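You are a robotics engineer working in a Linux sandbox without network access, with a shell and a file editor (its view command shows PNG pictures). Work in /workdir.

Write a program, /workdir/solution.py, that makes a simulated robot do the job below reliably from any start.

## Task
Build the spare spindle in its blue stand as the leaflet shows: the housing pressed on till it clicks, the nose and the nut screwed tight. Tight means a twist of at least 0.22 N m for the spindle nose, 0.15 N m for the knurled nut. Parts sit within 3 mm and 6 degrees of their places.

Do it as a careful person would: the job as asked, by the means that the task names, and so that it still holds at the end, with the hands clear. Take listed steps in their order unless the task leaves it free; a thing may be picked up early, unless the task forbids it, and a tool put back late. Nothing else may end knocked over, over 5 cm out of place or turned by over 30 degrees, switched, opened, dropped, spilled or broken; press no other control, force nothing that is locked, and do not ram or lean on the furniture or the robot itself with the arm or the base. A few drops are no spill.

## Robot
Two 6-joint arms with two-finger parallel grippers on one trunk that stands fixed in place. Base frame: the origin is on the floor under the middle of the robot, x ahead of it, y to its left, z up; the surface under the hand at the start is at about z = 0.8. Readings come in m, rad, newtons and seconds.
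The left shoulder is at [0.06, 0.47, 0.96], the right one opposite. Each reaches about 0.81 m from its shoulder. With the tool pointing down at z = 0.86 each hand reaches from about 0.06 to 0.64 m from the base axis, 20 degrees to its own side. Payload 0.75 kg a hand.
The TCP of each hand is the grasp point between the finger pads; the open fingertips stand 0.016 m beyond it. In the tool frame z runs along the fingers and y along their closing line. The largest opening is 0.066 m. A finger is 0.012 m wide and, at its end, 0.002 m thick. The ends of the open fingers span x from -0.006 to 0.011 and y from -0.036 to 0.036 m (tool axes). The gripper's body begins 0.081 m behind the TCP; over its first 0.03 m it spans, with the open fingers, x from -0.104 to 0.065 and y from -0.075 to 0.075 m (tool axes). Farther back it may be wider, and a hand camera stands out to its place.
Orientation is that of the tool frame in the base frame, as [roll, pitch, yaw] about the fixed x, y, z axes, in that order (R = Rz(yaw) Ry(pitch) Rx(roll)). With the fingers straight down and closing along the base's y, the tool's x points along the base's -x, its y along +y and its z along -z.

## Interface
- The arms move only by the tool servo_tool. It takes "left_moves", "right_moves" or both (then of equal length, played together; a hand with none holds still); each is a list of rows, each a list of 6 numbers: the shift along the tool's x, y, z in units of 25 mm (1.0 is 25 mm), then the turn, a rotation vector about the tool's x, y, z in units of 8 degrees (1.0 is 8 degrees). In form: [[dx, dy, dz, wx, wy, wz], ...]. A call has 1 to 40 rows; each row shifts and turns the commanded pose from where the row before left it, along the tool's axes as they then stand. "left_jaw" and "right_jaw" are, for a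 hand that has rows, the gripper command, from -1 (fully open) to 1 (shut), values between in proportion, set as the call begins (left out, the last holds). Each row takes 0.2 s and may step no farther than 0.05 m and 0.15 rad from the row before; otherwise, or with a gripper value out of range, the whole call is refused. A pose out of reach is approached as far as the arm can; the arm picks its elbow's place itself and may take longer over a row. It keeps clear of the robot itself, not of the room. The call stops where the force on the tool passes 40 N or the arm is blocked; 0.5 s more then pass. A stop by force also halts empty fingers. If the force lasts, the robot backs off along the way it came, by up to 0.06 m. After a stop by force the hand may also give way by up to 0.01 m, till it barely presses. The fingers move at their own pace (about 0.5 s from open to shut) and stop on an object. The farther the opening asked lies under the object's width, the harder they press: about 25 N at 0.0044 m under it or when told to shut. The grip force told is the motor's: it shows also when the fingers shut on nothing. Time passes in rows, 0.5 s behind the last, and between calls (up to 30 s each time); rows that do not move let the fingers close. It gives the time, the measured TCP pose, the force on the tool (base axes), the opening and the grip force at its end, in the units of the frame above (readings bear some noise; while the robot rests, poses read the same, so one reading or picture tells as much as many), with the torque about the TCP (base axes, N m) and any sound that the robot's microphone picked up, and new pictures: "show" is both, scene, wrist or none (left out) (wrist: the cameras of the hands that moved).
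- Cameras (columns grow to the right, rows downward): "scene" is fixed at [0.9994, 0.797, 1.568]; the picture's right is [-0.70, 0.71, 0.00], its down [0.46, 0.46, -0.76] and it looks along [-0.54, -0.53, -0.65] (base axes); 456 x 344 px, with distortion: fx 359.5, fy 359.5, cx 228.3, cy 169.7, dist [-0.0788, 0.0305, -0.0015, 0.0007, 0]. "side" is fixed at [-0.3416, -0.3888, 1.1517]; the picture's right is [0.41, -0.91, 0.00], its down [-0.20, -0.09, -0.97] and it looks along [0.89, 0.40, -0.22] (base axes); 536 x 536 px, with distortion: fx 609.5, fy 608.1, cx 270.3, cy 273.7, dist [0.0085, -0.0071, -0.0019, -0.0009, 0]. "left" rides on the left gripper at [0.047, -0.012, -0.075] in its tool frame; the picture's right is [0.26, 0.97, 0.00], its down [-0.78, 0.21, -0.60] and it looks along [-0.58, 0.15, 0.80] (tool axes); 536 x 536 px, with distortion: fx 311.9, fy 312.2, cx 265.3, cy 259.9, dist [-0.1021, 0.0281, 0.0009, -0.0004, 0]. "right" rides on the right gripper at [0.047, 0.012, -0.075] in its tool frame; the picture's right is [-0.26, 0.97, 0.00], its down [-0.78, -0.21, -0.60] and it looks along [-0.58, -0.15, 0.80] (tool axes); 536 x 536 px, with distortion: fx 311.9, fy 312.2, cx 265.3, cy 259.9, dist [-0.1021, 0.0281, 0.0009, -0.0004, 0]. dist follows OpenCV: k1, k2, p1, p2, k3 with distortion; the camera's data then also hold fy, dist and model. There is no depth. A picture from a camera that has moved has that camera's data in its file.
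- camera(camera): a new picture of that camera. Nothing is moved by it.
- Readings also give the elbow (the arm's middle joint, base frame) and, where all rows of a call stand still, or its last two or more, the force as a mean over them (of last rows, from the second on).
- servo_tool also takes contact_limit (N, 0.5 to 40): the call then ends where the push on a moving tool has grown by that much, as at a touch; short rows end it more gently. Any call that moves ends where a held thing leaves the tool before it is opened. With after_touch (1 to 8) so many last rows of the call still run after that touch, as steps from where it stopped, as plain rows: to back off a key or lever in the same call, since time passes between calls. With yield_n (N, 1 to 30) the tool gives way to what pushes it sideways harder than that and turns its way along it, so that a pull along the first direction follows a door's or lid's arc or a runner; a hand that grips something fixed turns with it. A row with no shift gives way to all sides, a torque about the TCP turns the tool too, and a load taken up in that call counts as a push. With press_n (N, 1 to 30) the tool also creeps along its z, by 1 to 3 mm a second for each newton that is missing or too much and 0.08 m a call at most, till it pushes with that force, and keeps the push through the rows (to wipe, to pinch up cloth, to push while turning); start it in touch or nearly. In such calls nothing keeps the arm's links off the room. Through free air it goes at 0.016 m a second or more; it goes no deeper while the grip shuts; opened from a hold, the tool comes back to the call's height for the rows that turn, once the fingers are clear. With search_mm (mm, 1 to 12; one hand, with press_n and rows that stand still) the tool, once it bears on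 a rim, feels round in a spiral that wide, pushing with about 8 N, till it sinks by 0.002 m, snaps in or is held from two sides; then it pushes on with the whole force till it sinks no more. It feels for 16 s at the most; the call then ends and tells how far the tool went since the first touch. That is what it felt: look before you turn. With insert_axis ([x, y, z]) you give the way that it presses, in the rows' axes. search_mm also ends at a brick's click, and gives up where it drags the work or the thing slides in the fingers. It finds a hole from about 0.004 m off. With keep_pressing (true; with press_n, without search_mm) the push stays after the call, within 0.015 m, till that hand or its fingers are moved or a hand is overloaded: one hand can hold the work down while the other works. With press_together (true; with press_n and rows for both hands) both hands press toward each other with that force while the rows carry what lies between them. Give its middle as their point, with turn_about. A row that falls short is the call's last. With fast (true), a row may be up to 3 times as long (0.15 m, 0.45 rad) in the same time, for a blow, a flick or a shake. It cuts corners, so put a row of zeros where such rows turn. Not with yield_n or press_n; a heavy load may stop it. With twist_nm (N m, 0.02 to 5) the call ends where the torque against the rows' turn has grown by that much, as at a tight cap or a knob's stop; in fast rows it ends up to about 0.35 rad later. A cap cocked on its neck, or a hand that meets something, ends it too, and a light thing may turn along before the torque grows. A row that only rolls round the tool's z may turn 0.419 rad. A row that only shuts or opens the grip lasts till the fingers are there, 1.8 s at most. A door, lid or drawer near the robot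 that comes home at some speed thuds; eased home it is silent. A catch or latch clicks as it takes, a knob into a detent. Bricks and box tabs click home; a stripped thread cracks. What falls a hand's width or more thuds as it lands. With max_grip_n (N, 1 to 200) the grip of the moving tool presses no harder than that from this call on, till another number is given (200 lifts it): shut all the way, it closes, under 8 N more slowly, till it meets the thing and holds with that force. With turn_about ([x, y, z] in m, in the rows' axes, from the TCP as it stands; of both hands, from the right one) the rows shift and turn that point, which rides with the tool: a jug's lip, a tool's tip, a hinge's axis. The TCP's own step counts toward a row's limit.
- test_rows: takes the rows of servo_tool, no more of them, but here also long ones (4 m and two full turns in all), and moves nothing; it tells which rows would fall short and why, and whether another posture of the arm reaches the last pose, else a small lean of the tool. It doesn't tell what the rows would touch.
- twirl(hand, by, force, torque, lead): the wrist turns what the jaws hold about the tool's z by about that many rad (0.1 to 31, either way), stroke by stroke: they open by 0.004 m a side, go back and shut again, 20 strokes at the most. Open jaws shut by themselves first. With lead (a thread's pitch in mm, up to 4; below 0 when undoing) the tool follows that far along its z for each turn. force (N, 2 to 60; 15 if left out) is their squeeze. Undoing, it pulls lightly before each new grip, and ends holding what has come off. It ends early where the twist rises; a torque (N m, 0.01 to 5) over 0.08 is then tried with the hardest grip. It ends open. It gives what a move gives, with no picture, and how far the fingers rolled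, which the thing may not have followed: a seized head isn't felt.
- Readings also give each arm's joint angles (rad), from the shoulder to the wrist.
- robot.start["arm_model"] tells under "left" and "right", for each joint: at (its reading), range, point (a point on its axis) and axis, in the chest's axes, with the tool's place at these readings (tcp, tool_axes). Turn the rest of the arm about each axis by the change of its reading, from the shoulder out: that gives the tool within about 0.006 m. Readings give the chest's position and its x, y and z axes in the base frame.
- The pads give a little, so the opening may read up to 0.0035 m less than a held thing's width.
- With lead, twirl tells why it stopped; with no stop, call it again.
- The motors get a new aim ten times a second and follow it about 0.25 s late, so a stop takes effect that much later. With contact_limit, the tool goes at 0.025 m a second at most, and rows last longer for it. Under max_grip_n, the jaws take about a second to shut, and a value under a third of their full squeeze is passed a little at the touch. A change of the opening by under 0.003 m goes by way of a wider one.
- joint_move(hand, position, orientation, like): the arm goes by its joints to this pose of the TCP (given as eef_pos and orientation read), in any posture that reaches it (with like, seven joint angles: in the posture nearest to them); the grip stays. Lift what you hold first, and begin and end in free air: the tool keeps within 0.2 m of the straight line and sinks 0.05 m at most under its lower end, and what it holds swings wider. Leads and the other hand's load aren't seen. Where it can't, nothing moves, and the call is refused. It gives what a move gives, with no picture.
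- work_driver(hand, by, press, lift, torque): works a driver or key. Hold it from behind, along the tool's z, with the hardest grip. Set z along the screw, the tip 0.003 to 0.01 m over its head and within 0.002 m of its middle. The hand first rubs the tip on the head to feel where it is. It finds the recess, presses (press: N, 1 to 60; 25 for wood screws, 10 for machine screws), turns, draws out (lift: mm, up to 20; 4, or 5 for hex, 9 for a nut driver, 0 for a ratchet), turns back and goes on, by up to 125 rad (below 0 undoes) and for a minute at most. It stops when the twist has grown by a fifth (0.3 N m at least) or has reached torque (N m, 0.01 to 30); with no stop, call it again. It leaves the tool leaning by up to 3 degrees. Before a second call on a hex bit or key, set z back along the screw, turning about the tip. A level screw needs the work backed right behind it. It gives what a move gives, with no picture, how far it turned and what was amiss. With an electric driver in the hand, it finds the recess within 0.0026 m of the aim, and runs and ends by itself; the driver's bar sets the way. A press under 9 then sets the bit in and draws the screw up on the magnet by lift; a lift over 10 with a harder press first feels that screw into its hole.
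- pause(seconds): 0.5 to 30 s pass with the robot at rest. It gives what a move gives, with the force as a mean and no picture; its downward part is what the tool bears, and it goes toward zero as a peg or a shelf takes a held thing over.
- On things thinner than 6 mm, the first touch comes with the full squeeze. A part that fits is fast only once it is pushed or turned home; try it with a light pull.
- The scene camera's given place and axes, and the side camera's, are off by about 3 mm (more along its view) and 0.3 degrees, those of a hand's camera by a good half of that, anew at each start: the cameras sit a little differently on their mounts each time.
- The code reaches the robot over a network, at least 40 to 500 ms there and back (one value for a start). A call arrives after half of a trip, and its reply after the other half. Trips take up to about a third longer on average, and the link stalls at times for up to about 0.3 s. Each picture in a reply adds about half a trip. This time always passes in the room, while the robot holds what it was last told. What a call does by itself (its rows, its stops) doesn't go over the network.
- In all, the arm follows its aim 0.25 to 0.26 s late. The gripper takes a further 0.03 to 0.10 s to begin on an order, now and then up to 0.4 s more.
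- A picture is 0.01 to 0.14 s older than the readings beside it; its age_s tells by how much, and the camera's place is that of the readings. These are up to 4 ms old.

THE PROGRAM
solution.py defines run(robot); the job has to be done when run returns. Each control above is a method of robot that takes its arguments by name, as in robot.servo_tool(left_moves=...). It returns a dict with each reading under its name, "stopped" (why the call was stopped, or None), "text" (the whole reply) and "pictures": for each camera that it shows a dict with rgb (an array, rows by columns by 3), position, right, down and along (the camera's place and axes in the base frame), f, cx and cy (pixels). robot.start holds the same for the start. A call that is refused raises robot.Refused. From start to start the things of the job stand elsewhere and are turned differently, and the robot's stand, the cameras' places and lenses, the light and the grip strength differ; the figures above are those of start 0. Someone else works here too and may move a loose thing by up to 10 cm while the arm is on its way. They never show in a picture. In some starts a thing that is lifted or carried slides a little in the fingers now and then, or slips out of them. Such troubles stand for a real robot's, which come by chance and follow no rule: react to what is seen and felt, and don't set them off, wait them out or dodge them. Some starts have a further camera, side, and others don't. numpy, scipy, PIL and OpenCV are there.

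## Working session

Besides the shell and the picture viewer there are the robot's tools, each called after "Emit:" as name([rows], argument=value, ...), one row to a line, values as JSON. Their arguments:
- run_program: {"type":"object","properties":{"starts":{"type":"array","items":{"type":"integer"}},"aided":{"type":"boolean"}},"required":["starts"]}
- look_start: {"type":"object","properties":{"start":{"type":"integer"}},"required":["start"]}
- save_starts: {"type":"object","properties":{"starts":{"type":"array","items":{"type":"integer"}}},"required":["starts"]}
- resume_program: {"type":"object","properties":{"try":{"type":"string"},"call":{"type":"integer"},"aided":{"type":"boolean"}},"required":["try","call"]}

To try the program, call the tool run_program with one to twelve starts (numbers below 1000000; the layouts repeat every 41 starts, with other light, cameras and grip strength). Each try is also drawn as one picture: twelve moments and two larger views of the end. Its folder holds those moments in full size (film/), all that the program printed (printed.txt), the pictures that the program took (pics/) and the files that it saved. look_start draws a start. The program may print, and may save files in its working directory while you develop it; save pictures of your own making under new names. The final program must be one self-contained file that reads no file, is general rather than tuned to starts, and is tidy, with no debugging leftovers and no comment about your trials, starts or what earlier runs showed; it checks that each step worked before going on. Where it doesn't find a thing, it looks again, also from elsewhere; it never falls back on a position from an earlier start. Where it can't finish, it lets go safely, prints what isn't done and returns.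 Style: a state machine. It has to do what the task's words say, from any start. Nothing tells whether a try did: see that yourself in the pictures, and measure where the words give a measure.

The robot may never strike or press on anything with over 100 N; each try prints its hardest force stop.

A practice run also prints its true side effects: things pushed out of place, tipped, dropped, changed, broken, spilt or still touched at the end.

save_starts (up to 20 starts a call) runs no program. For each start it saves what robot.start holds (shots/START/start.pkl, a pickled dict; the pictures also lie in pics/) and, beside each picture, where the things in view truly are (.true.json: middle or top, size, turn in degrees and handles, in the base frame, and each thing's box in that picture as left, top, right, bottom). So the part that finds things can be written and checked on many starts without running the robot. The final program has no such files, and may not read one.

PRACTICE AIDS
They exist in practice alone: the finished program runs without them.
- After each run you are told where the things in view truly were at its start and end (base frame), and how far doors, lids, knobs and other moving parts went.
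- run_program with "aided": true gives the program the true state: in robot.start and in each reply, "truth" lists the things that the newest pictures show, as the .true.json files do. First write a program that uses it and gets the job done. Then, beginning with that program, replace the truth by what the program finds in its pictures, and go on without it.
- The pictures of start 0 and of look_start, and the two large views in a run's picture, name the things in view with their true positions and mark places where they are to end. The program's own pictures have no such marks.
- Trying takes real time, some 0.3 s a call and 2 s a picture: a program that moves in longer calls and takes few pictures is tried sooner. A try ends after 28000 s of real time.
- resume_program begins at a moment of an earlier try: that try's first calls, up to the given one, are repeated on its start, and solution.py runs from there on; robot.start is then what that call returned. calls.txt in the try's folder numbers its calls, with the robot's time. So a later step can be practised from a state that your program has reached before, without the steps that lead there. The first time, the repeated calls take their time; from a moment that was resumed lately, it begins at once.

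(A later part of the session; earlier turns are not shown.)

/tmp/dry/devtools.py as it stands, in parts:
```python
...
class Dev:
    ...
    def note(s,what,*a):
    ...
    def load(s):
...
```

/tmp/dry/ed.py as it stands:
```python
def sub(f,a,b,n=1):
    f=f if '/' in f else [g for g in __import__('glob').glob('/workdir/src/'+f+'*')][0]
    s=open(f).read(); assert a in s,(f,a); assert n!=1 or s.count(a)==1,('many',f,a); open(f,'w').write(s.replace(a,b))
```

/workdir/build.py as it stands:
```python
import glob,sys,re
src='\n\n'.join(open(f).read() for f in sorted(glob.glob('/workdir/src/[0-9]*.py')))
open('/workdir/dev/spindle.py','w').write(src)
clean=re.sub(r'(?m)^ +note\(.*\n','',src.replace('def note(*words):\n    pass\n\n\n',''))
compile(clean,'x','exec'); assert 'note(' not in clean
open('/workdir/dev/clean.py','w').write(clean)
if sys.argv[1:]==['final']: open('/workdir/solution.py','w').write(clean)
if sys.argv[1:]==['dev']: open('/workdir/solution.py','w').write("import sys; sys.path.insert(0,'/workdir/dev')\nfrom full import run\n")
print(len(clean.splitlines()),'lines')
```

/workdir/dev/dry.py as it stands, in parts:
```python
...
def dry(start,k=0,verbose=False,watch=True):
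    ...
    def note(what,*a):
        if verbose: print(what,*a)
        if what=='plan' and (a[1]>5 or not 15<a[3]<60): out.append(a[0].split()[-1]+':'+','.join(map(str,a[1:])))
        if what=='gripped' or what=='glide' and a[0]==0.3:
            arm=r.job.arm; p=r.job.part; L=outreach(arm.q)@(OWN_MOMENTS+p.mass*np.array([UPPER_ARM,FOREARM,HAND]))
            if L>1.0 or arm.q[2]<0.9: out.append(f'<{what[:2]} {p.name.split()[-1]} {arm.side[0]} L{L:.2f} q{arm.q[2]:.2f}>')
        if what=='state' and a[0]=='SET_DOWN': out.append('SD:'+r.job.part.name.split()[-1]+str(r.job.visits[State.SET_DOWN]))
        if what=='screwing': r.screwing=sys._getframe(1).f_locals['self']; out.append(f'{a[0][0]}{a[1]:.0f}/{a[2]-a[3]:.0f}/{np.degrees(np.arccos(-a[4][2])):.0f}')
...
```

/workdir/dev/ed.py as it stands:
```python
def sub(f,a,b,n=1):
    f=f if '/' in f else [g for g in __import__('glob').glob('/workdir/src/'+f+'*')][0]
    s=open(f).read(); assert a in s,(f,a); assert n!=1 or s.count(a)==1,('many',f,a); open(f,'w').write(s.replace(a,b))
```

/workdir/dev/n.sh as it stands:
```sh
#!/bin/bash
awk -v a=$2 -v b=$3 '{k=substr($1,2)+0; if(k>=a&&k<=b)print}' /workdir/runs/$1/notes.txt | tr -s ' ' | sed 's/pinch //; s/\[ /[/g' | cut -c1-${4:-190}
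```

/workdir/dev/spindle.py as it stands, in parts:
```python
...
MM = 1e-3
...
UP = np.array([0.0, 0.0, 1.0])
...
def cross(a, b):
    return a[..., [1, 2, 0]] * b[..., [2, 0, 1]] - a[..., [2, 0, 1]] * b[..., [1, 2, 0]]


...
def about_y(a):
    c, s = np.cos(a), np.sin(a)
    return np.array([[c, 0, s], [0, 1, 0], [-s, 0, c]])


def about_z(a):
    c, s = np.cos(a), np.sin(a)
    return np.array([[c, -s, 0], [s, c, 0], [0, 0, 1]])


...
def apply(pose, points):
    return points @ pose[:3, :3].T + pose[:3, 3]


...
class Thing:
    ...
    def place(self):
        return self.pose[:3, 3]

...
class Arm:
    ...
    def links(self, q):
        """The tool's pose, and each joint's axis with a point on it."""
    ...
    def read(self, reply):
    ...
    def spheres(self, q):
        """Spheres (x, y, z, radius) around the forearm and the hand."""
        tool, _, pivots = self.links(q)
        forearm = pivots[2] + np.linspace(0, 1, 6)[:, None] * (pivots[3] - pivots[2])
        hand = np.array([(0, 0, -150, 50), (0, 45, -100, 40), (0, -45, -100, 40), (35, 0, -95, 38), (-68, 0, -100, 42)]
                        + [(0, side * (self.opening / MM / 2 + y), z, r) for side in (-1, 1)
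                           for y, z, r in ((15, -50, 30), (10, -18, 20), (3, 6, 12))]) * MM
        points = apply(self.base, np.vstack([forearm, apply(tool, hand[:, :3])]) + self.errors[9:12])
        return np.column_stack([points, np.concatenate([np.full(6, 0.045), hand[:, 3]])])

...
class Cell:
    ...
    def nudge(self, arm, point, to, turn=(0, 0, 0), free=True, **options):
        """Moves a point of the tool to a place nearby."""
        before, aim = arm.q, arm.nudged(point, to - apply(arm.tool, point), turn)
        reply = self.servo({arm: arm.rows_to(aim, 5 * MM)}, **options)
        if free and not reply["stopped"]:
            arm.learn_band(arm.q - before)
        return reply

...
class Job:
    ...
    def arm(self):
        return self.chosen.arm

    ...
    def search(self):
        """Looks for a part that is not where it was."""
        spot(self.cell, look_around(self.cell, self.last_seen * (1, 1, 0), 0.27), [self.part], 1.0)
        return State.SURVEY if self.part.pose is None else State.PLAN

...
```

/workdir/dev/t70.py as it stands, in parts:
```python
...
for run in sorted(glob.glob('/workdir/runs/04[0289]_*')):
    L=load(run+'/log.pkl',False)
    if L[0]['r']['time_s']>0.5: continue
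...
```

View /workdir/start0/pics/000_side.png

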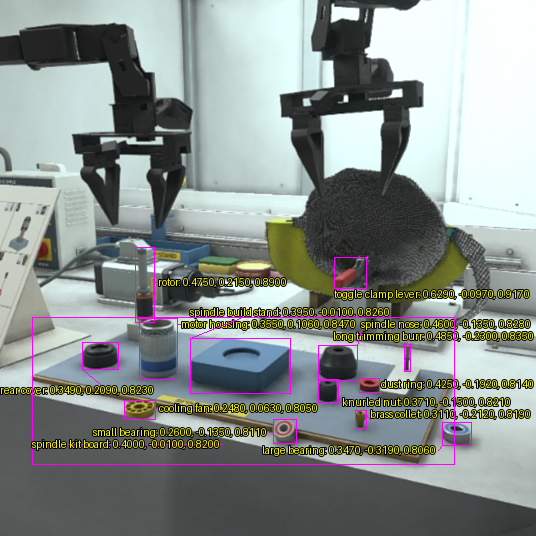

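```bash
cd /workdir/dev; python - <<'E'
from ed import sub
sub('50','''        """Spheres (x, y, z, radius) around the forearm and the hand."""
        tool, _, pivots = self.links(q)
        forearm = pivots[2] + np.linspace(0, 1, 6)[:, None] * (pivots[3] - pivots[2])
''','''        """Spheres (x, y, z, radius) around the forearm, the upper arm and the hand."""
        q = q + self.errors[:6]
        tool, _, pivots = self.links(q)
        forearm = pivots[2] + np.linspace(0, 1, 6)[:, None] * (pivots[3] - pivots[2])
        upper_arm = self.shoulder + np.outer([0.2, 0.25, 0.3], (about_z(q[0]) @ about_y(q[1]))[:, 2])
''')
sub('50','''np.vstack([forearm, apply(tool, hand[:, :3])]) + self.errors[9:12])
        return np.column_stack([points, np.concatenate([np.full(6, 0.045), hand[:, 3]])])''','''np.vstack([forearm, upper_arm, apply(tool, hand[:, :3])]) + self.errors[9:12])
        return np.column_stack([points, np.concatenate([np.full(6, 0.045), np.full(3, 0.04), hand[:, 3]])])''')
E
cd ..; python build.py dev; dev/n.sh 051_start174 76 175 180 | grep -v "sight\|glide [0-9]"
```

```text
2276 lines
[76] step 3.0 [-0. 0. -0.3] [0.6 0.4 1.6]
[77] step 0.3 [0.1 -0.4 -0.1] [0.3 1.6 2. ]
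[78] gripped right open 24.4 [-77.5 -154.8 8.5] F [-1.2 0.4 8. ]
[78] == LIFT small bearing t=242 real=248 cpu=49
[80] #25 lift [-76.5 -153.8 43.9] tilt [0.3 0.5] inhand [0.1 -0.2 -0.8] lean 20 stand:87/0.53 bearing:231/0.82 r:0.76,0.3mm
[80] == ALIGN small bearing t=247 real=253 cpu=49
[84] #26 align [8.4 -7. 74.1] tilt [0.4 0.1] inhand [0.3 -0.1 -1.1] lean 21 guide [0.2 -0.3 25. ] [-0.1 -0.1] stand:271/0.67 bearing:231/0.82 cover:509/0.75 stand:298/0.79 bearing:
[87] #27 glide_in<align [1.8 -1.8 56.1] tilt [-0.2 0.2] inhand [0.3 -0.1 -1.1] lean 21 guide [0.2 -0.4 25. ] [-0.1 -0. ] stand:325/0.70 bearing:232/0.82 cover:433/0.74 stand:281/0.
[90] == INSERT small bearing t=271 real=274 cpu=51
[91] lower [0.7 0.4] 51.1 [0.2 0.6] [-1. -1.8 0.1] False
[92] lower [1.3 1.2] 50.3 [-0. 0.2] [-1.3 -0.5 5.6] False
[93] lower [0.6 1.3] 48.5 [-0. 0.] [-2.9 -1.3 8.4] False
[94] lower [0.8 1.2] 47.0 [-0.1 -0.1] [-1.9 0.5 9.1] False
[95] lower [0.8 1.3] 46.1 [-0.2 -0.2] [-1.4 -0.8 11.4] False
[96] lower [0.9 1.6] 45.3 [-0.3 -0.5] [-1.2 -0.8 13.2] False
[98] #28 insert [1.6 2.3 49.9] tilt [-8.9 -8.8] inhand [1.1 0. -4.3] lean 9 stand:341/0.69 bearing:231/0.75 stand:280/0.78 bearing:67/0.68 r:0.69,0.2mm l:0.73,0.1mm
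[98] == LIFT small bearing t=280 real=286 cpu=51
[102] #29 lift [1.4 2.5 83.6] tilt [-8.9 -7.9] inhand [0.8 -0.1 -3.8] lean 8 stand:260/0.68 bearing:239/0.78 r:0.67,0.2mm
[102] == ALIGN small bearing t=287 real=293 cpu=52
[107] #30 align [7.4 -7.4 74.4] tilt [0.6 0. ] inhand [0.9 -0.1 -3.9] lean 8 guide [-0.1 -0.3 25. ] [-0.2 0. ] stand:256/0.72 bearing:238/0.78 cover:445/0.74 stand:306/0.81 bearing
[110] #31 glide_in<align [1.7 -1.7 56.3] tilt [0.1 -0.7] inhand [0.9 -0. -3.9] lean 8 guide [-0.1 -0.3 25. ] [-0.2 0.1] stand:298/0.71 bearing:239/0.77 cover:399/0.74 stand:292/0.8
[113] == INSERT small bearing t=314 real=316 cpu=54
[114] lower [-0.4 -0.1] 47.4 [0.2 -0.1] [1.8 2.5 2.3] False
[115] lower [-0.2 0. ] 47.0 [-0. -0.1] [1.3 2.3 10.7] False
[116] lower [0.4 0.6] 47.1 [-0.3 -0.4] [1.1 0.8 11.9] False
[118] #32 insert [0.6 0.4 51.3] tilt [-0.6 -0. ] inhand [0.8 -0.1 -3.8] lean 8 stand:309/0.72 bearing:239/0.75 stand:294/0.81 bearing:71/0.62 r:0.68,0.4mm l:0.78,0.2mm
[119] feel [4. 5.3 47.2] None
[121] lower [1.2 3. ] 46.7 [-0.9 -0.9] [2.8 5.2 6.2] False
[122] lower [1. 2.6] 46.6 [-1.2 -1.3] [3.7 6.5 12.4] False
[124] #33 insert [0.2 1.6 49.3] tilt [-6.2 -6.6] inhand [2.3 -0.2 -6.8] lean 1 stand:318/0.73 bearing:241/0.75 stand:293/0.81 bearing:55/0.68 r:0.68,0.4mm l:0.78,0.3mm
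[124] == LIFT small bearing t=344 real=359 cpu=55
[127] #34 lift [1.5 1.7 79.1] tilt [-5.3 -7.4] inhand [2.4 -0.1 -7.2] lean -0 stand:259/0.72 bearing:255/0.77 r:0.68,0.3mm
[127] == ALIGN small bearing t=350 real=365 cpu=56
[127] == SET_DOWN small bearing t=350 real=365 cpu=56
[131] #35 put_down<set_down [-62. -117.7 17.1] tilt [0.9 0.5] inhand [2.4 -0.1 -7.1] lean -0 stand:152/0.81 bearing:258/0.73 r:0.74,0.7mm
[138] == PLAN small bearing t=375 real=385 cpu=57
[138] == INSPECT small bearing t=375 real=385 cpu=57
[142] holder small bearing 0.5
[142] spotted small bearing 2.17 [-59.9 -113.5 6. ] [0. 0. 1.]
[142] == PLAN small bearing t=386 real=393 cpu=59
[142] plan small bearing 0.07 left 35 39
[142] == GRIP small bearing t=386 real=394 cpu=59
[146] #38 take<grip [-59.8 -114.2 -0.2] tilt [0.1 -0.2] stand:68/0.76 bearing:253/0.72 l:0.76,1.0mm
[147] step 14.522779912067708 [-1.4 -0.8 -1.1] [0.1 -1.2 3.2]
[148] step 5.522779912067709 [0.2 -0.5 -0.2] [-0.2 -1.3 3. ]
[149] #39 take<grip [-60.1 -113.9 -0.2] tilt [0.1 -0.3] stand:61/0.78 bearing:282/0.63 l:0.68,0.3mm
[150] step 3.0 [0.3 -0.4 0.7] [0.4 -1.1 0.9]
[151] step 0.3 [-0.3 0.5 -0.3] [0.5 -1.2 1.7]
[152] gripped left open 24.8 [-60.3 -113.2 8.8] F [-0.8 1.6 5.1]
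[152] == LIFT small bearing t=412 real=410 cpu=60
[154] #40 lift [-58.9 -116.1 47.9] tilt [-0. 0.1] inhand [-1.3 0.2 0. ] lean 35 stand:82/0.73 bearing:221/0.76 l:0.77,0.4mm
[154] == ALIGN small bearing t=416 real=416 cpu=60
[158] #41 align [-5.4 -4.7 72. ] tilt [-0.2 -0.6] inhand [-1. 0.1 -0.6] lean 35 guide [-0.3 -0.5 25. ] [-0.2 -0. ] stand:344/0.73 bearing:225/0.72 cover:540/0.76 stand:264/0.81 bea
[161] #42 glide_in<align [-1.5 -2.5 57.7] tilt [-0.2 0.3] inhand [-1. 0.1 -0.7] lean 35 guide [-0.2 -0.5 25. ] [-0.2 -0.1] stand:376/0.72 bearing:225/0.73 cover:473/0.70 stand:261/
[164] == INSERT small bearing t=436 real=436 cpu=62
[165] lower [0.6 0.1] 48.6 [0.4 -0.4] [-4.6 7. 0.9] False
[166] lower [0.6 -0.2] 46.6 [0.1 -0. ] [-0.3 1.4 8.2] False
[167] lower [0.9 -0.5] 46.6 [-0.3 0.4] [-1.8 3.8 11. ] False
[168] lower [1.1 -0.7] 46.5 [-0.4 0.6] [-3.2 4.2 13.9] False
[170] #43 insert [-0.1 -0.6 47.1] tilt [2.2 -2. ] inhand [-0.8 0. -0.7] lean 38 stand:413/0.72 bearing:183/0.71 stand:258/0.81 bearing:51/0.74 l:0.73,0.3mm r:0.77,0.2mm
[170] == RELEASE small bearing t=443 real=448 cpu=63
[173] == CHECK small bearing t=452 real=456 cpu=63
[174] #44 find_on_spindle<check [0.1 -0.5 45. ] tilt [0.2 0.1] stand:343/0.81 bearing:147/0.77 stand:285/0.81 bearing:116/0.76 l:0.78,0.3mm r:0.78,0.2mm
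[174] PRINT The small bearing is in place.
[174] == PLAN rotor t=454 real=458 cpu=63
[174] plan rotor 0.94 left 28 43
[174] == GRIP rotor t=454 real=459 cpu=64
```

```bash
cd /workdir/dev; cat > t73.py <<'E'
import glob,re,collections,sys
S=collections.defaultdict(list)
for run in sorted(glob.glob('/workdir/runs/0[4-9]*_*')):
    if int(run.split('/')[-1][:3])<int(sys.argv[1]): continue
    try: L=open(run+'/notes.txt').read().split('\n')
    except: continue
    if not L or not L[0].startswith('[0]'): continue
    st=[(i,l.split()[2],' '.join(l.split(' t=')[0].split()[3:])) for i,l in enumerate(L) if ' == ' in l]
    for k,(i,s,p) in enumerate(st[:-1]):
        if s=='INSERT':
            body=L[i:st[k+1][0]]; feel=sum(' feel ' in l for l in body); nxt=st[k+1][1]
            lean=[re.search(r'lean (-?\d+)',l) for l in L[i-8:i]]; lean=[m.group(1) for m in lean if m]
            first=[re.sub(r'\s+',' ',l.split('lower')[1].split(']')[0]+']'+l.split('lower')[1].split(']')[1].split('[')[0]) for l in body if ' lower ' in l][:2]
            S[p].append((nxt,feel,run[-11:],L[i].split()[0],lean[-1:] ,first))
for p,v in S.items():
    print(p,len(v),'clean',sum(x[0]=='RELEASE' and not x[1] for x in v),'felt',sum(x[0]=='RELEASE' and x[1]>0 for x in v),'failed',sum(x[0]!='RELEASE' for x in v))
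    for x in v:
        if (p=='small bearing' and len(sys.argv)>2) or x[0]!='RELEASE' or x[1]: print('    ',*x)
E
python t73.py 40 1
```

```text
rear cover 17 clean 16 felt 0 failed 1
     LIFT 0 040_start92 [47] ['35'] [' [0.3 1.1] 30.4 ', ' [0.6 0.3] 28.9 ']
small bearing 21 clean 14 felt 0 failed 7
     RELEASE 0 040_start82 [86] ['37'] [' [-0.2 0.1] 50.3 ', ' [0.2 0.3] 49.5 ']
     RELEASE 0 040_start85 [84] ['36'] [' [-0.3 -0. ] 47.1 ', ' [0. 0.2] 47.1 ']
     RELEASE 0 040_start92 [103] ['34'] [' [ 0.4 -0.4] 49.1 ', ' [-0.4 0.4] 46.1 ']
     RELEASE 0 48_start127 [87] ['-58'] [' [-0.6 -0.2] 49.1 ', ' [0.3 1. ] 47.8 ']
     RELEASE 0 048_start42 [82] ['43'] [' [0.3 0.3] 48.8 ', ' [0.1 0. ] 47.2 ']
     RELEASE 0 048_start63 [102] ['35'] [' [-0.2 0.2] 48.2 ', ' [0.1 0. ] 46.4 ']
     RELEASE 0 048_start95 [91] ['41'] [' [-0.4 0.7] 49.0 ', ' [-0. 0.2] 47.8 ']
     RELEASE 0 49_start106 [87] ['34'] [' [-0.2 0.2] 49.1 ', ' [-0.2 -0.1] 46.9 ']
     RELEASE 0 49_start133 [81] ['33'] [' [-0.3 0.3] 48.4 ', ' [ 0.4 -0.6] 46.7 ']
     RELEASE 0 49_start136 [85] ['39'] [' [ 0.9 -0.1] 52.0 ', ' [2.2 0.3] 52.4 ']
     LIFT 0 049_start44 [85] ['35'] [' [1.1 1.2] 56.1 ', ' [1.8 1.7] 57.0 ']
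     LIFT 1 049_start44 [103] ['35'] [' [ 0.1 -0.2] 51.6 ', ' [-0.1 0.1] 50.0 ']
     LIFT 0 049_start44 [130] ['40'] [' [2.1 0.1] 51.6 ', ' [4. 2.5] 50.9 ']
     LIFT 0 049_start44 [149] ['40'] [' [ 3.9 -0.6] 51.1 ', ' [ 4.4 -0.1] 50.9 ']
     LIFT 1 51_start126 [134] ['43'] [' [-0.4 -0.2] 49.1 ', ' [-0.1 0.2] 47.5 ']
     RELEASE 0 51_start126 [195] ['43'] [' [-0.5 -0.3] 50.1 ', ' [-0.6 -0.2] 50.0 ']
     RELEASE 0 51_start144 [123] ['28'] [' [0.6 0.3] 49.3 ', ' [0.5 0.4] 48.8 ']
     RELEASE 0 51_start147 [86] ['34'] [' [0.1 0.1] 49.5 ', ' [-0.2 0.4] 47.4 ']
     LIFT 0 51_start174 [90] ['21'] [' [0.7 0.4] 51.1 ', ' [1.3 1.2] 50.3 ']
     LIFT 1 51_start174 [113] ['8'] [' [-0.4 -0.1] 47.4 ', ' [-0.2 0. ] 47.0 ']
     RELEASE 0 51_start174 [164] ['35'] [' [0.6 0.1] 48.6 ', ' [ 0.6 -0.2] 46.6 ']
rotor 14 clean 13 felt 1 failed 0
     RELEASE 1 49_start136 [131] ['42'] [' [1.6 1.1] 57.3 ', ' [1.7 0.9] 57.3 ']
motor housing 13 clean 13 felt 0 failed 0
cooling fan 13 clean 13 felt 0 failed 0
large bearing 14 clean 13 felt 1 failed 0
     RELEASE 1 49_start106 [234] ['42'] [' [-0.1 -0.1] 185.5 ', ' [0.1 0.4] 185.5 ']
spindle nose 14 clean 11 felt 1 failed 2
     LIFT 0 48_start127 [296] ['21'] [' [-0. 0.3] 182.3 ', ' [0.1 0.4] 181.3 ']
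     RELEASE 1 51_start126 [384] ['51'] [' [0.4 0.2] 184.8 ', ' [0.1 0.5] 182.8 ']
     LIFT 1 51_start144 [344] ['35'] [' [0.4 0.1] 184.3 ', ' [-0.4 -0.3] 181.2 ']
dust ring 9 clean 8 felt 1 failed 0
     RELEASE 1 51_start174 [453] ['28'] [' [0.2 0.3] 183.8 ', ' [0.9 1. ] 183.2 ']
brass collet 9 clean 9 felt 0 failed 0
long trimming burr 9 clean 9 felt 0 failed 0
knurled nut 9 clean 6 felt 3 failed 0
     RELEASE 2 048_start95 [512] ['-71'] [' [-1.3 0.1] 222.4 ', ' [-1. 0.2] 220.5 ']
     RELEASE 1 51_start126 [616] ['49'] [' [-0.4 -1. ] 221.6 ', ' [-0.1 -0.4] 218.8 ']
     RELEASE 1 51_start174 [570] ['34'] [' [-0.3 -0.1] 223.7 ', ' [0.8 0.2] 220.7 ']
```

```bash
cd /workdir; dev/n.sh 051_start126 72 76 200; dev/n.sh 051_start126 128 157 200 | grep -v "sight"; echo; dev/n.sh 051_start144 338 393 200 | grep -v "glide [0-9]"; echo; dev/n.sh 051_start174 570 587 200
```

```text
[72] gripped right open 24.1 [-149.1 -139.2 0.9] F [-6.7 -4.7 1.4]
[72] == LIFT small bearing t=206 real=226 cpu=50
[74] #22 lift [-150. -137.7 35.3] tilt [0.9 0.9] inhand [-1.7 -0. 3.5] lean 42 bearing:234/0.73 r:0.61,1.1mm
[74] == ALIGN small bearing t=208 real=229 cpu=50
[75] PRINT ALIGN: the small bearing slipped out of the right hand
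[75] == RECOVER small bearing t=215 real=234 cpu=51
[128] #36 align [6.5 -6.8 69.8] tilt [0.9 0.3] inhand [-0.3 -0.2 -2.4] lean 43 guide [-0.1 -0.4 25. ] [-0.1 -0. ] stand:333/0.73 bearing:239/0.75 cover:592/0.76 stand:353/0.78 bearing:87/0.74 cover:35
[129] glide 14 [-2.8 -0.5 -5.4] [0.4 0.4]
[130] glide 7.5 [-0.6 -0.4 -1.3] [-0.2 0.2]
[131] #37 glide_in<align [1. -2.1 56.4] tilt [0. 0.3] inhand [-0.3 -0.1 -2.4] lean 43 guide [-0.1 -0.4 25.1] [-0.1 0.1] stand:401/0.74 bearing:239/0.73 cover:493/0.73 stand:330/0.78 bearing:91/0.72 co
[132] glide 3.5 [1.4 1.2 2.5] [-0.2 -0. ]
[133] glide 1.5 [1.3 1.7 4.4] [-0.3 -0.1]
[134] glide 0.3 [-0.6 -0.7 -1.6] [0.2 0.4]
[134] == INSERT small bearing t=349 real=347 cpu=69
[135] lower [-0.4 -0.2] 49.1 [0. 0.1] [4.6 5.7 1.2] False
[136] lower [-0.1 0.2] 47.5 [-0.4 -0.2] [4. 5.2 5.2] False
[137] lower [0.7 0.7] 47.6 [-1. -0.7] [2.8 3.3 7.3] False
[138] lower [0.9 0.9] 47.4 [-1.4 -1.1] [-1.1 -0.9 11.1] False
[140] #38 insert [0.5 0.2 48.9] tilt [-1.1 -0.2] inhand [-0.2 -0.1 -2.4] lean 43 stand:426/0.70 bearing:207/0.73 stand:320/0.79 bearing:70/0.62 r:0.72,0.3mm l:0.77,0.1mm
[141] feel [6.8 7.3 50.7] None
[143] lower [4.2 5.7] 50.6 [-0.8 -0.6] [-5. -6.5 1.8] False
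[144] lower [4.3 6.7] 50.7 [-1. -0.8] [1.4 0.3 4.2] False
[145] lower [4.8 7.6] 50.3 [-1.3 -1.3] [2.6 1.3 9.3] False
[147] #39 insert [4.8 7.7 51.2] tilt [-0.6 -0.6] inhand [-0.6 -0.1 -2.7] lean 44 stand:385/0.71 bearing:232/0.75 stand:318/0.77 bearing:89/0.64 r:0.72,0.4mm l:0.76,0.2mm
[147] == LIFT small bearing t=379 real=396 cpu=70
[152] #40 lift [2.4 2.9 89.4] tilt [0.8 1.3] inhand [-0.8 -0.2 -2.1] lean 44 stand:226/0.76 bearing:238/0.76 r:0.74,0.8mm
[152] == ALIGN small bearing t=386 real=405 cpu=70
[157] #41 align [4.7 -9.7 60.3] tilt [1.1 1.6] inhand [-0.6 -0.1 -2.7] lean 44 guide [-0.4 -0.3 25. ] [0. 0.1] stand:368/0.74 bearing:238/0.74 cover:508/0.74 stand:333/0.79 bearing:89/0.73 cover:344/0
[157] == ALIGN small bearing t=405 real=422 cpu=72
[157] == SET_DOWN small bearing t=405 real=422 cpu=72

[338] #79 align [0.6 -9.6 210. ] tilt [0.1 -0.1] inhand [0.4 -0. 0.3] lean 35 guide [0.8 -0.3 28.9] [-0.2 -0.1] stand:5/0.71 nose:372/0.78 rotor:67/0.74 stand:22/0.69 nose:143/0.77 rotor:71/0.77 r:0.7
[341] #80 glide_in<align [0.5 -3.1 190.9] tilt [-0. -0.2] inhand [0.4 -0. 0.3] lean 35 guide [0.7 -0.4 28.8] [-0.3 0. ] stand:13/0.65 nose:372/0.78 rotor:35/0.67 stand:21/0.71 nose:144/0.78 rotor:51/0
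[344] == INSERT spindle nose t=759 real=762 cpu=110
[345] lower [0.4 0.1] 184.3 [0.1 -0.1] [1.2 0.4 0.9] True
[346] lower [-0.4 -0.3] 181.2 [0.2 -0. ] [0.6 1. 2. ] True
[347] lower [-0.2 -0.2] 179.5 [0.2 -0.1] [0.9 0.2 1.7] True
[348] lower [0.1 -0.3] 166.0 [-0.4 -0.1] [0.2 1. 0.9] True
[349] lower [-0.7 1.5] 154.0 [-0.2 -0.1] [0.4 0.3 1.3] True
[350] lower [3. 3.2] 152.2 [-1.6 -0.9] [1. 1.4 14. ] True
[351] lower [3.1 3.3] 152.2 [-1.6 -1. ] [0. -0.2 12.3] True
[353] #81 insert [2.7 2.2 153.1] tilt [-0.7 1.3] inhand [0.2 -0.1 -0.5] lean 37 stand:29/0.70 nose:360/0.78 stand:19/0.68 nose:134/0.79 r:0.70,0.2mm l:0.76,0.1mm
[354] feel [4.9 2. 151.5] None
[356] lower [3.4 2.2] 149.0 [-3.5 -2. ] [4.3 4.1 19.6] False
[357] lower [3.9 2.7] 149.0 [-3.8 -2.3] [3.1 2.5 20. ] False
[359] #82 insert [5. 2.4 151.4] tilt [-6. -2.2] inhand [-2.1 -0.4 -1.3] lean 36 stand:23/0.75 nose:353/0.37 stand:21/0.68 nose:139/0.40 r:0.51,0.3mm l:0.65,0.1mm
[359] #83 insert [0. -1.3 152.4] tilt [10.1 9. ] inhand [-1. -0.2 -3.3] lean 55 stand:23/0.72 nose:230/0.79 stand:21/0.68 nose:145/0.80 r:0.70,0.3mm l:0.75,0.1mm
[359] == LIFT spindle nose t=792 real=827 cpu=113
[366] #84 lift [0.1 -1.5 211.6] tilt [12.6 11.2] inhand [-1. -0. -3.3] lean 55 nose:228/0.82 r:0.68,0.5mm
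[366] == ALIGN spindle nose t=803 real=842 cpu=114
[371] #85 align [0.8 -10.6 204.6] tilt [0.8 0.3] inhand [-1. -0.2 -3.2] lean 56 guide [0.8 -0.4 28.9] [-0.1 0.1] nose:230/0.78 rotor:116/0.77 stand:24/0.68 nose:229/0.75 rotor:83/0.79 r:0.71,0.8mm l:0
[374] #86 glide_in<align [0.7 -3.2 189.3] tilt [-0. 0.2] inhand [-0.9 -0.2 -3.3] lean 56 guide [0.6 -0.4 28.7] [-0.1 0.1] nose:230/0.77 rotor:73/0.78 stand:22/0.66 nose:231/0.73 rotor:46/0.80 r:0.71,0
[377] == INSERT spindle nose t=833 real=876 cpu=116
[378] lower [-0.7 -0.5] 180.8 [0.1 -0.3] [1.1 0. 1.4] False
[379] lower [-0.6 -1. ] 168.5 [-0.1 -0. ] [-0.4 -0.2 0.5] False
[380] lower [-0.5 -0.9] 155.7 [-0.1 0.1] [1.9 0.1 1. ] False
[381] lower [-1. -0.5] 144.2 [-0.1 -0.1] [2.1 0.1 0.8] False
[382] lower [-0.5 -0. ] 131.7 [-0.1 -0.1] [1.6 1.1 1.1] False
[383] lower [-0.4 -1.4] 119.7 [-0.1 -0.2] [1.3 0.5 0.9] False
[384] lower [0.4 -0.2] 117.0 [-0.1 -0.4] [1.1 0.6 1.6] False
[385] lower [-0.4 -0.6] 114.0 [-0.1 -0.4] [1.7 2. 1.9] False
[386] lower [-0.3 -0.4] 113.9 [-0. -0.4] [-1.1 -0.2 3.4] False
[387] lower [-0.2 -0.4] 113.8 [0. -0.4] [-1.1 0. 3.6] False
[389] #87 insert [0.2 -1.2 114.1] tilt [0.1 -0. ] inhand [-0.9 -0.1 -3.2] lean 55 stand:55/0.76 nose:229/0.73 stand:23/0.65 nose:172/0.77 r:0.62,1.0mm l:0.71,0.1mm
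[389] == RELEASE spindle nose t=845 real=901 cpu=118
[392] == CHECK spindle nose t=851 real=909 cpu=118
[393] #88 find_on_spindle<check [-0. -0.9 113.6] tilt [0.2 -0. ] stand:37/0.74 nose:251/0.75 stand:24/0.65 nose:194/0.75 r:0.67,0.4mm l:0.72,0.2mm
[393] == SCREW spindle nose t=852 real=911 cpu=119
[393] screwing right 17.0 123.15525444975795 -19.344745550242056 [0.38 -0.93 0. ]

[570] glide 0.3 [0.1 0.1 -1.1] [0.3 -0. ]
[570] == INSERT knurled nut t=1440 real=1585 cpu=159
[571] lower [-0.3 -0.1] 223.7 [0.4 0. ] [1.3 -1.6 0.9] True
[572] lower [0.8 0.2] 220.7 [0.3 0.1] [1.6 -2.9 1.1] True
[573] lower [-0.2 0.3] 206.7 [0.1 -0.2] [1.5 -4. 1.6] True
[574] lower [1.2 -2.7] 205.3 [-0.6 0.9] [1.4 -4.4 9.7] True
[575] lower [0.2 0.7] 198.4 [-0.1 0.3] [1.3 -1.1 1.5] True
[576] lower [-1. 0.8] 183.3 [-0.3 0.3] [0.8 -1.5 1.4] True
[577] lower [-1.6 1.3] 183.3 [-0. 0.1] [-2.7 5.6 -2.3] True
[578] lower [-1.3 1.1] 183.5 [0.1 0.1] [-0.6 -0.5 1.8] True
[580] #122 insert [0.2 0.7 184.1] tilt [-1.4 1.3] inhand [-3.4 0.3 1.9] lean 32 stand:24/0.65 nut:139/0.75 nut:76/0.71 l:0.70,0.5mm r:0.70,0.2mm
[581] feel [-0.1 1.3 176.2] None
[583] #123 insert [0.1 1.9 177.9] tilt [-2. 1.8] inhand [-4.7 0.4 0.6] lean 34 stand:24/0.67 nut:135/0.75 nut:73/0.68 l:0.70,0.4mm r:0.69,0.3mm
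[583] == RELEASE knurled nut t=1474 real=1658 cpu=160
[586] == CHECK knurled nut t=1484 real=1673 cpu=160
[587] #124 find_on_spindle<check [1. 0. 178.] tilt [-0.9 0. ] stand:81/0.67 nut:129/0.73 nut:108/0.72 l:0.70,0.3mm r:0.69,0.2mm
[587] == SCREW knurled nut t=1485 real=1675 cpu=161
[587] screwing right 24.0 113.49841585479176 8.498415854791764 [0.35 -0.94 0. ]
```

```bash
cd /workdir/dev; cat > t74.py <<'E'
import glob,re,collections,sys,numpy as np
np.set_printoptions(precision=1,suppress=True,linewidth=200)
R=[]
for run in sorted(glob.glob('/workdir/runs/0[4-9]*_*')):
    if int(run.split('/')[-1][:3])<int(sys.argv[1]) or 'start44' in run: continue
    try: L=open(run+'/notes.txt').read().split('\n')
    except: continue
    if not L or not L[0].startswith('[0]'): continue
    cur={}
    for l in L:
        if ' == ' in l: p=' '.join(l.split(' t=')[0].split()[3:])
        m=re.match(r'\[(\d+)\] glide ([\d.]+) \[(.*?)\]',l)
        if m:
            cur[float(m.group(2))]=np.array(m.group(3).split(),float)
            if m.group(2)=='0.3': R.append((run[-8:],int(m.group(1)),p,cur)); cur={}
for h in(14,7.5,3.5,1.5,0.3):
    e=np.array([r[3][h] for r in R]); print(h,'z mean %.1f sd %.1f'%(e[:,2].mean(),e[:,2].std()),'z pct',np.percentile(e[:,2],[2,10,50,90,98]),'lat pct',np.percentile(np.hypot(e[:,0],e[:,1]),[50,75,90,98]))
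print(len(R))
for r in R:
    if 'small' in r[2]: print(*r[:2],*[r[3][h] for h in(14,7.5,3.5,1.5,0.3)])
E
python t74.py 48
```

```text
14 z mean -0.2 sd 1.7 z pct [-5.1 -1.8 -0.2  1.4  3.3] lat pct [0.9 1.4 1.9 2.2]
7.5 z mean -0.3 sd 1.5 z pct [-3.4 -2.2 -0.2  1.3  2.4] lat pct [0.7 0.9 1.2 1.7]
3.5 z mean -0.0 sd 1.2 z pct [-2.6 -1.3 -0.1  1.4  2.7] lat pct [0.6 0.9 1.2 1.8]
1.5 z mean -0.2 sd 1.3 z pct [-2.5 -1.5 -0.3  1.1  2.3] lat pct [0.6 0.9 1.1 1.5]
0.3 z mean -0.1 sd 1.3 z pct [-2.5 -1.7 -0.2  1.6  2.5] lat pct [0.6 0.9 1.2 1.6]
114
start127 87 [-0.9 -0.3 -1.4] [0.1 0.4 1. ] [-0.1 -0.1 -0.1] [-0.3  0.2 -0.8] [0.1 0.4 0.1]
_start42 82 [-0.2 -0.2  0.4] [ 0.1  0.3 -0.1] [0.1 0.1 0.1] [ 0.2 -0.8 -0.3] [ 0.2 -0.1 -0.2]
_start63 102 [-0.4 -1.1  1.2] [-0.2  0.6 -0.2] [ 0.3  0.5 -0.5] [ 0.1  0.1 -0.8] [-0.1 -0.3 -0.3]
_start95 91 [-0.8 -1.8  3.6] [ 0.1  3.  -0.3] [-1.3  2.1  2.3] [ 0.2 -1.1 -2.6] [-0.4  0.6  2.5]
start106 87 [-0.7 -0.1  1.6] [ 0.3  0.3 -1.8] [ 0.  -0.  -0.3] [-0.8  0.9 -1.5] [ 0.7 -0.6  1.5]
start133 81 [-1.7 -0.9  0.6] [-0.3 -0.2 -0.1] [-0.4  0.4 -0.8] [0.4 0.4 0.5] [-0.1  0.4 -0.4]
start136 85 [ 0.9  0.2 -1.8] [-0.2 -0.2 -0.3] [-0.4 -0.1 -0.8] [-0.1  0.3  0. ] [-0.9 -0.1 -1.1]
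start126 134 [-2.8 -0.5 -5.4] [-0.6 -0.4 -1.3] [1.4 1.2 2.5] [1.3 1.7 4.4] [-0.6 -0.7 -1.6]
start126 195 [-0.1 -0.7 -2.9] [-0.7 -1.1 -2.3] [0.6 0.1 0.1] [0.1 1.5 1.4] [1.4 0.1 2.4]
start144 123 [ 0.2  0.1 -0.4] [-0.1  0.9 -0.3] [ 0.2 -0.4  0.2] [-0.8 -0.3  0.4] [0.8 1.2 0.9]
start147 86 [ 0.6 -0.3  1. ] [-0.8 -0.6  0.4] [-0.2  0.3 -0.2] [-0.1 -0.2 -0.3] [ 0.1  0.6 -0.2]
start174 90 [1.9 0.3 0.2] [-0.7 -0.4 -0.8] [-1.2 -0.7 -0.6] [-0.6 -0.8 -0.6] [-0.3  0.8 -0.5]
start174 113 [-0.5  0.7  0.8] [ 0.4  0.1 -1.5] [-0.3 -0.3 -1. ] [-0.2 -0.5  0.5] [0.2 0.7 0.8]
start174 164 [-0.6  1.   1.4] [ 0.2 -0.1  0.2] [ 0.1  0.4 -0.5] [-0.1 -0.2 -0. ] [ 0.4  0.6 -0.2]
```

```bash
cd /workdir/dev; python - <<'E'
from ed import sub
sub('30','''MASSES = {''','''# Further heights of the foot at which a bore meets something that fits closely.
NARROWS = {"spindle nose": (153,), "knurled nut": (206.5, 187)}
MASSES = {''')
sub('30','''        self.mass = MASSES''','''        self.narrows = [self.entry, *np.array(NARROWS.get(name, ())) * MM]
        self.mass = MASSES''')
sub('70','''        step = 2 * MM if z > part.entry - 4 * MM or stalled else np.clip((z - floor) / 1.5, 2 * MM, 12 * MM)
''','''        ahead = max([floor] + [height for height in part.narrows if height < z + 4 * MM])
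        step = 2 * MM if stalled else np.clip((z - ahead) / 1.5, 2 * MM, 10 * MM)
''')
sub('70','''    def step(height):
        cell.nudge(arm, arm.in_hand''','''    def step(height):
        height = min(height, max((part.place[2] - part.entry) / MM, 3.5 if height > 5 else 0.3))
        cell.nudge(arm, arm.in_hand''')
sub('70','cross(part.axis, UP) * (height > 5))','cross(part.axis, UP) * (height > 3.5))')
sub('70','''note("glide", height,''','''note("glide", round(height, 1),''')
sub('90','part.landing + 3.5 * MM and (part','part.landing + 4.5 * MM and (part')
sub('90','''            if press is None or seen and''','''            if press is None or part.name == "small bearing" or seen and''')
E
cat > t75.py <<'E'
from devtools import *
import glob
for run in sorted(glob.glob('/workdir/runs/0[4-9]*_*')):
    if int(run.split('/')[-1][:3])<int(sys.argv[1]): continue
    L=load(run+'/log.pkl',False)
    if L[0]['r']['time_s']>0.5: continue
    N=open(run+'/notes.txt').read().split('\n')
    st=[(int(l[1:l.index(']')]),l.split()[2],l.split(' t=')[0].split()[-1]) for l in N if ' == ' in l]
    o=run[-8:]+':'
    for e in L[1:]:
        h=e['r'].get('heard')
        if h and h not in('snap',):
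            n,state,part=[s for s in st if s[0]<e['n']][-1]; end=([s[0] for s in st if s[0]>=e['n']]+[9999])[0]
            o+=f" {h}@{e['n']} {state} {part} +{e['n']-n}/{end-n} {[k for k in e['kw'] if k in('twist_nm','press_n','fast','max_grip_n')]};"
    print(o)
E
python t75.py 48
```

```text
start127: pop@302 INSERT nose +6/9 [];
_start42: pop@304 SCREW nose +19/57 ['twist_nm']; pop@550 SCREW nut +46/77 ['twist_nm'];
_start63: pop@332 SCREW nose +19/61 ['twist_nm'];
_start95: pop@313 SCREW nose +19/61 ['twist_nm']; pop@523 INSERT nut +11/16 [];
start106: pop@239 INSERT bearing +5/7 ['press_n'];
start133:
start136:
_start44:
start126: pop@627 INSERT nut +11/13 ['press_n'];
start144: pop@354 INSERT nose +10/15 ['press_n']; pop@426 SCREW nose +33/49 ['max_grip_n']; pop@638 SCREW nut +62/75 ['max_grip_n'];
start147: pop@310 SCREW nose +18/57 ['twist_nm'];
start174: pop@419 SCREW nose +47/57 ['max_grip_n']; pop@458 INSERT ring +5/7 ['press_n']; pop@581 INSERT nut +11/13 ['press_n']; pop@695 RECOVER nut +3/3 [];
```

```bash
cd /workdir; python build.py dev; cd dev; sed -i "s/what=='glide' and a\[0\]==0.3/what=='glide' and a[0]<=0.3/" dry.py; PYTHONUNBUFFERED=1 timeout 575 python dry.py 0 3 17 20 24 25 33 2 37 10 | sed 's/np.float64//g' | cut -c1-330
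```

```text
2281 lines
0: left 0 sim 822 grip 360 cpu 89 r17/105/90 r24/120/100 {}
3: left 0 sim 974 grip 409 cpu 118 nose:5.07,right,50,66 <gr bearing r L0.90 q0.87> <gl rotor l L1.01 q1.06> <gl nose r L0.96 q0.86> l38/90/90 SD:ring1 SD:nut1 l38/38/100 {('SET_DOWN', 'dust ring'): -1.7, ('SET_DOWN', 'knurled nut'): -1.1}
17: left 0 sim 1026 grip 421 cpu 120 <gl rotor l L1.01 q1.06> <gl housing l L1.02 q0.97> SD:bearing1 SD:nose1 l38/90/90 r46/30/100 {('SET_DOWN', 'large bearing'): -1.1, ('SET_DOWN', 'spindle nose'): -1.6}
20: left 0 sim 958 grip 394 cpu 130 SD:bearing1 SD:nose1 l17/135/90 <gl burr r L0.89 q0.90> l24/120/90 {('SET_DOWN', 'large bearing'): -1.7, ('SET_DOWN', 'spindle nose'): -1.6, ('GRIP', 'dust ring'): 0.4}
24: left 0 sim 869 grip 364 cpu 125 l31/105/80 l31/90/90 {('GRIP', 'dust ring'): 0.3}
25: left 0 sim 866 grip 372 cpu 111 l31/112/90 l24/30/100 {('GRIP', 'dust ring'): -1.5}
33: left 0 sim 1002 grip 411 cpu 124 SD:nose1 l17/135/90 ring:5.68,right,28,42 SD:ring1 SD:nut1 l17/75/100 {('SET_DOWN', 'spindle nose'): -0.9, ('SET_DOWN', 'dust ring'): -1.1, ('SET_DOWN', 'knurled nut'): -1.1}
2: left 0 sim 826 grip 357 cpu 108 r17/105/90 nut:5.54,right,-65,39 r24/120/100 {('ALIGN', 'knurled nut'): -2.8}
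```

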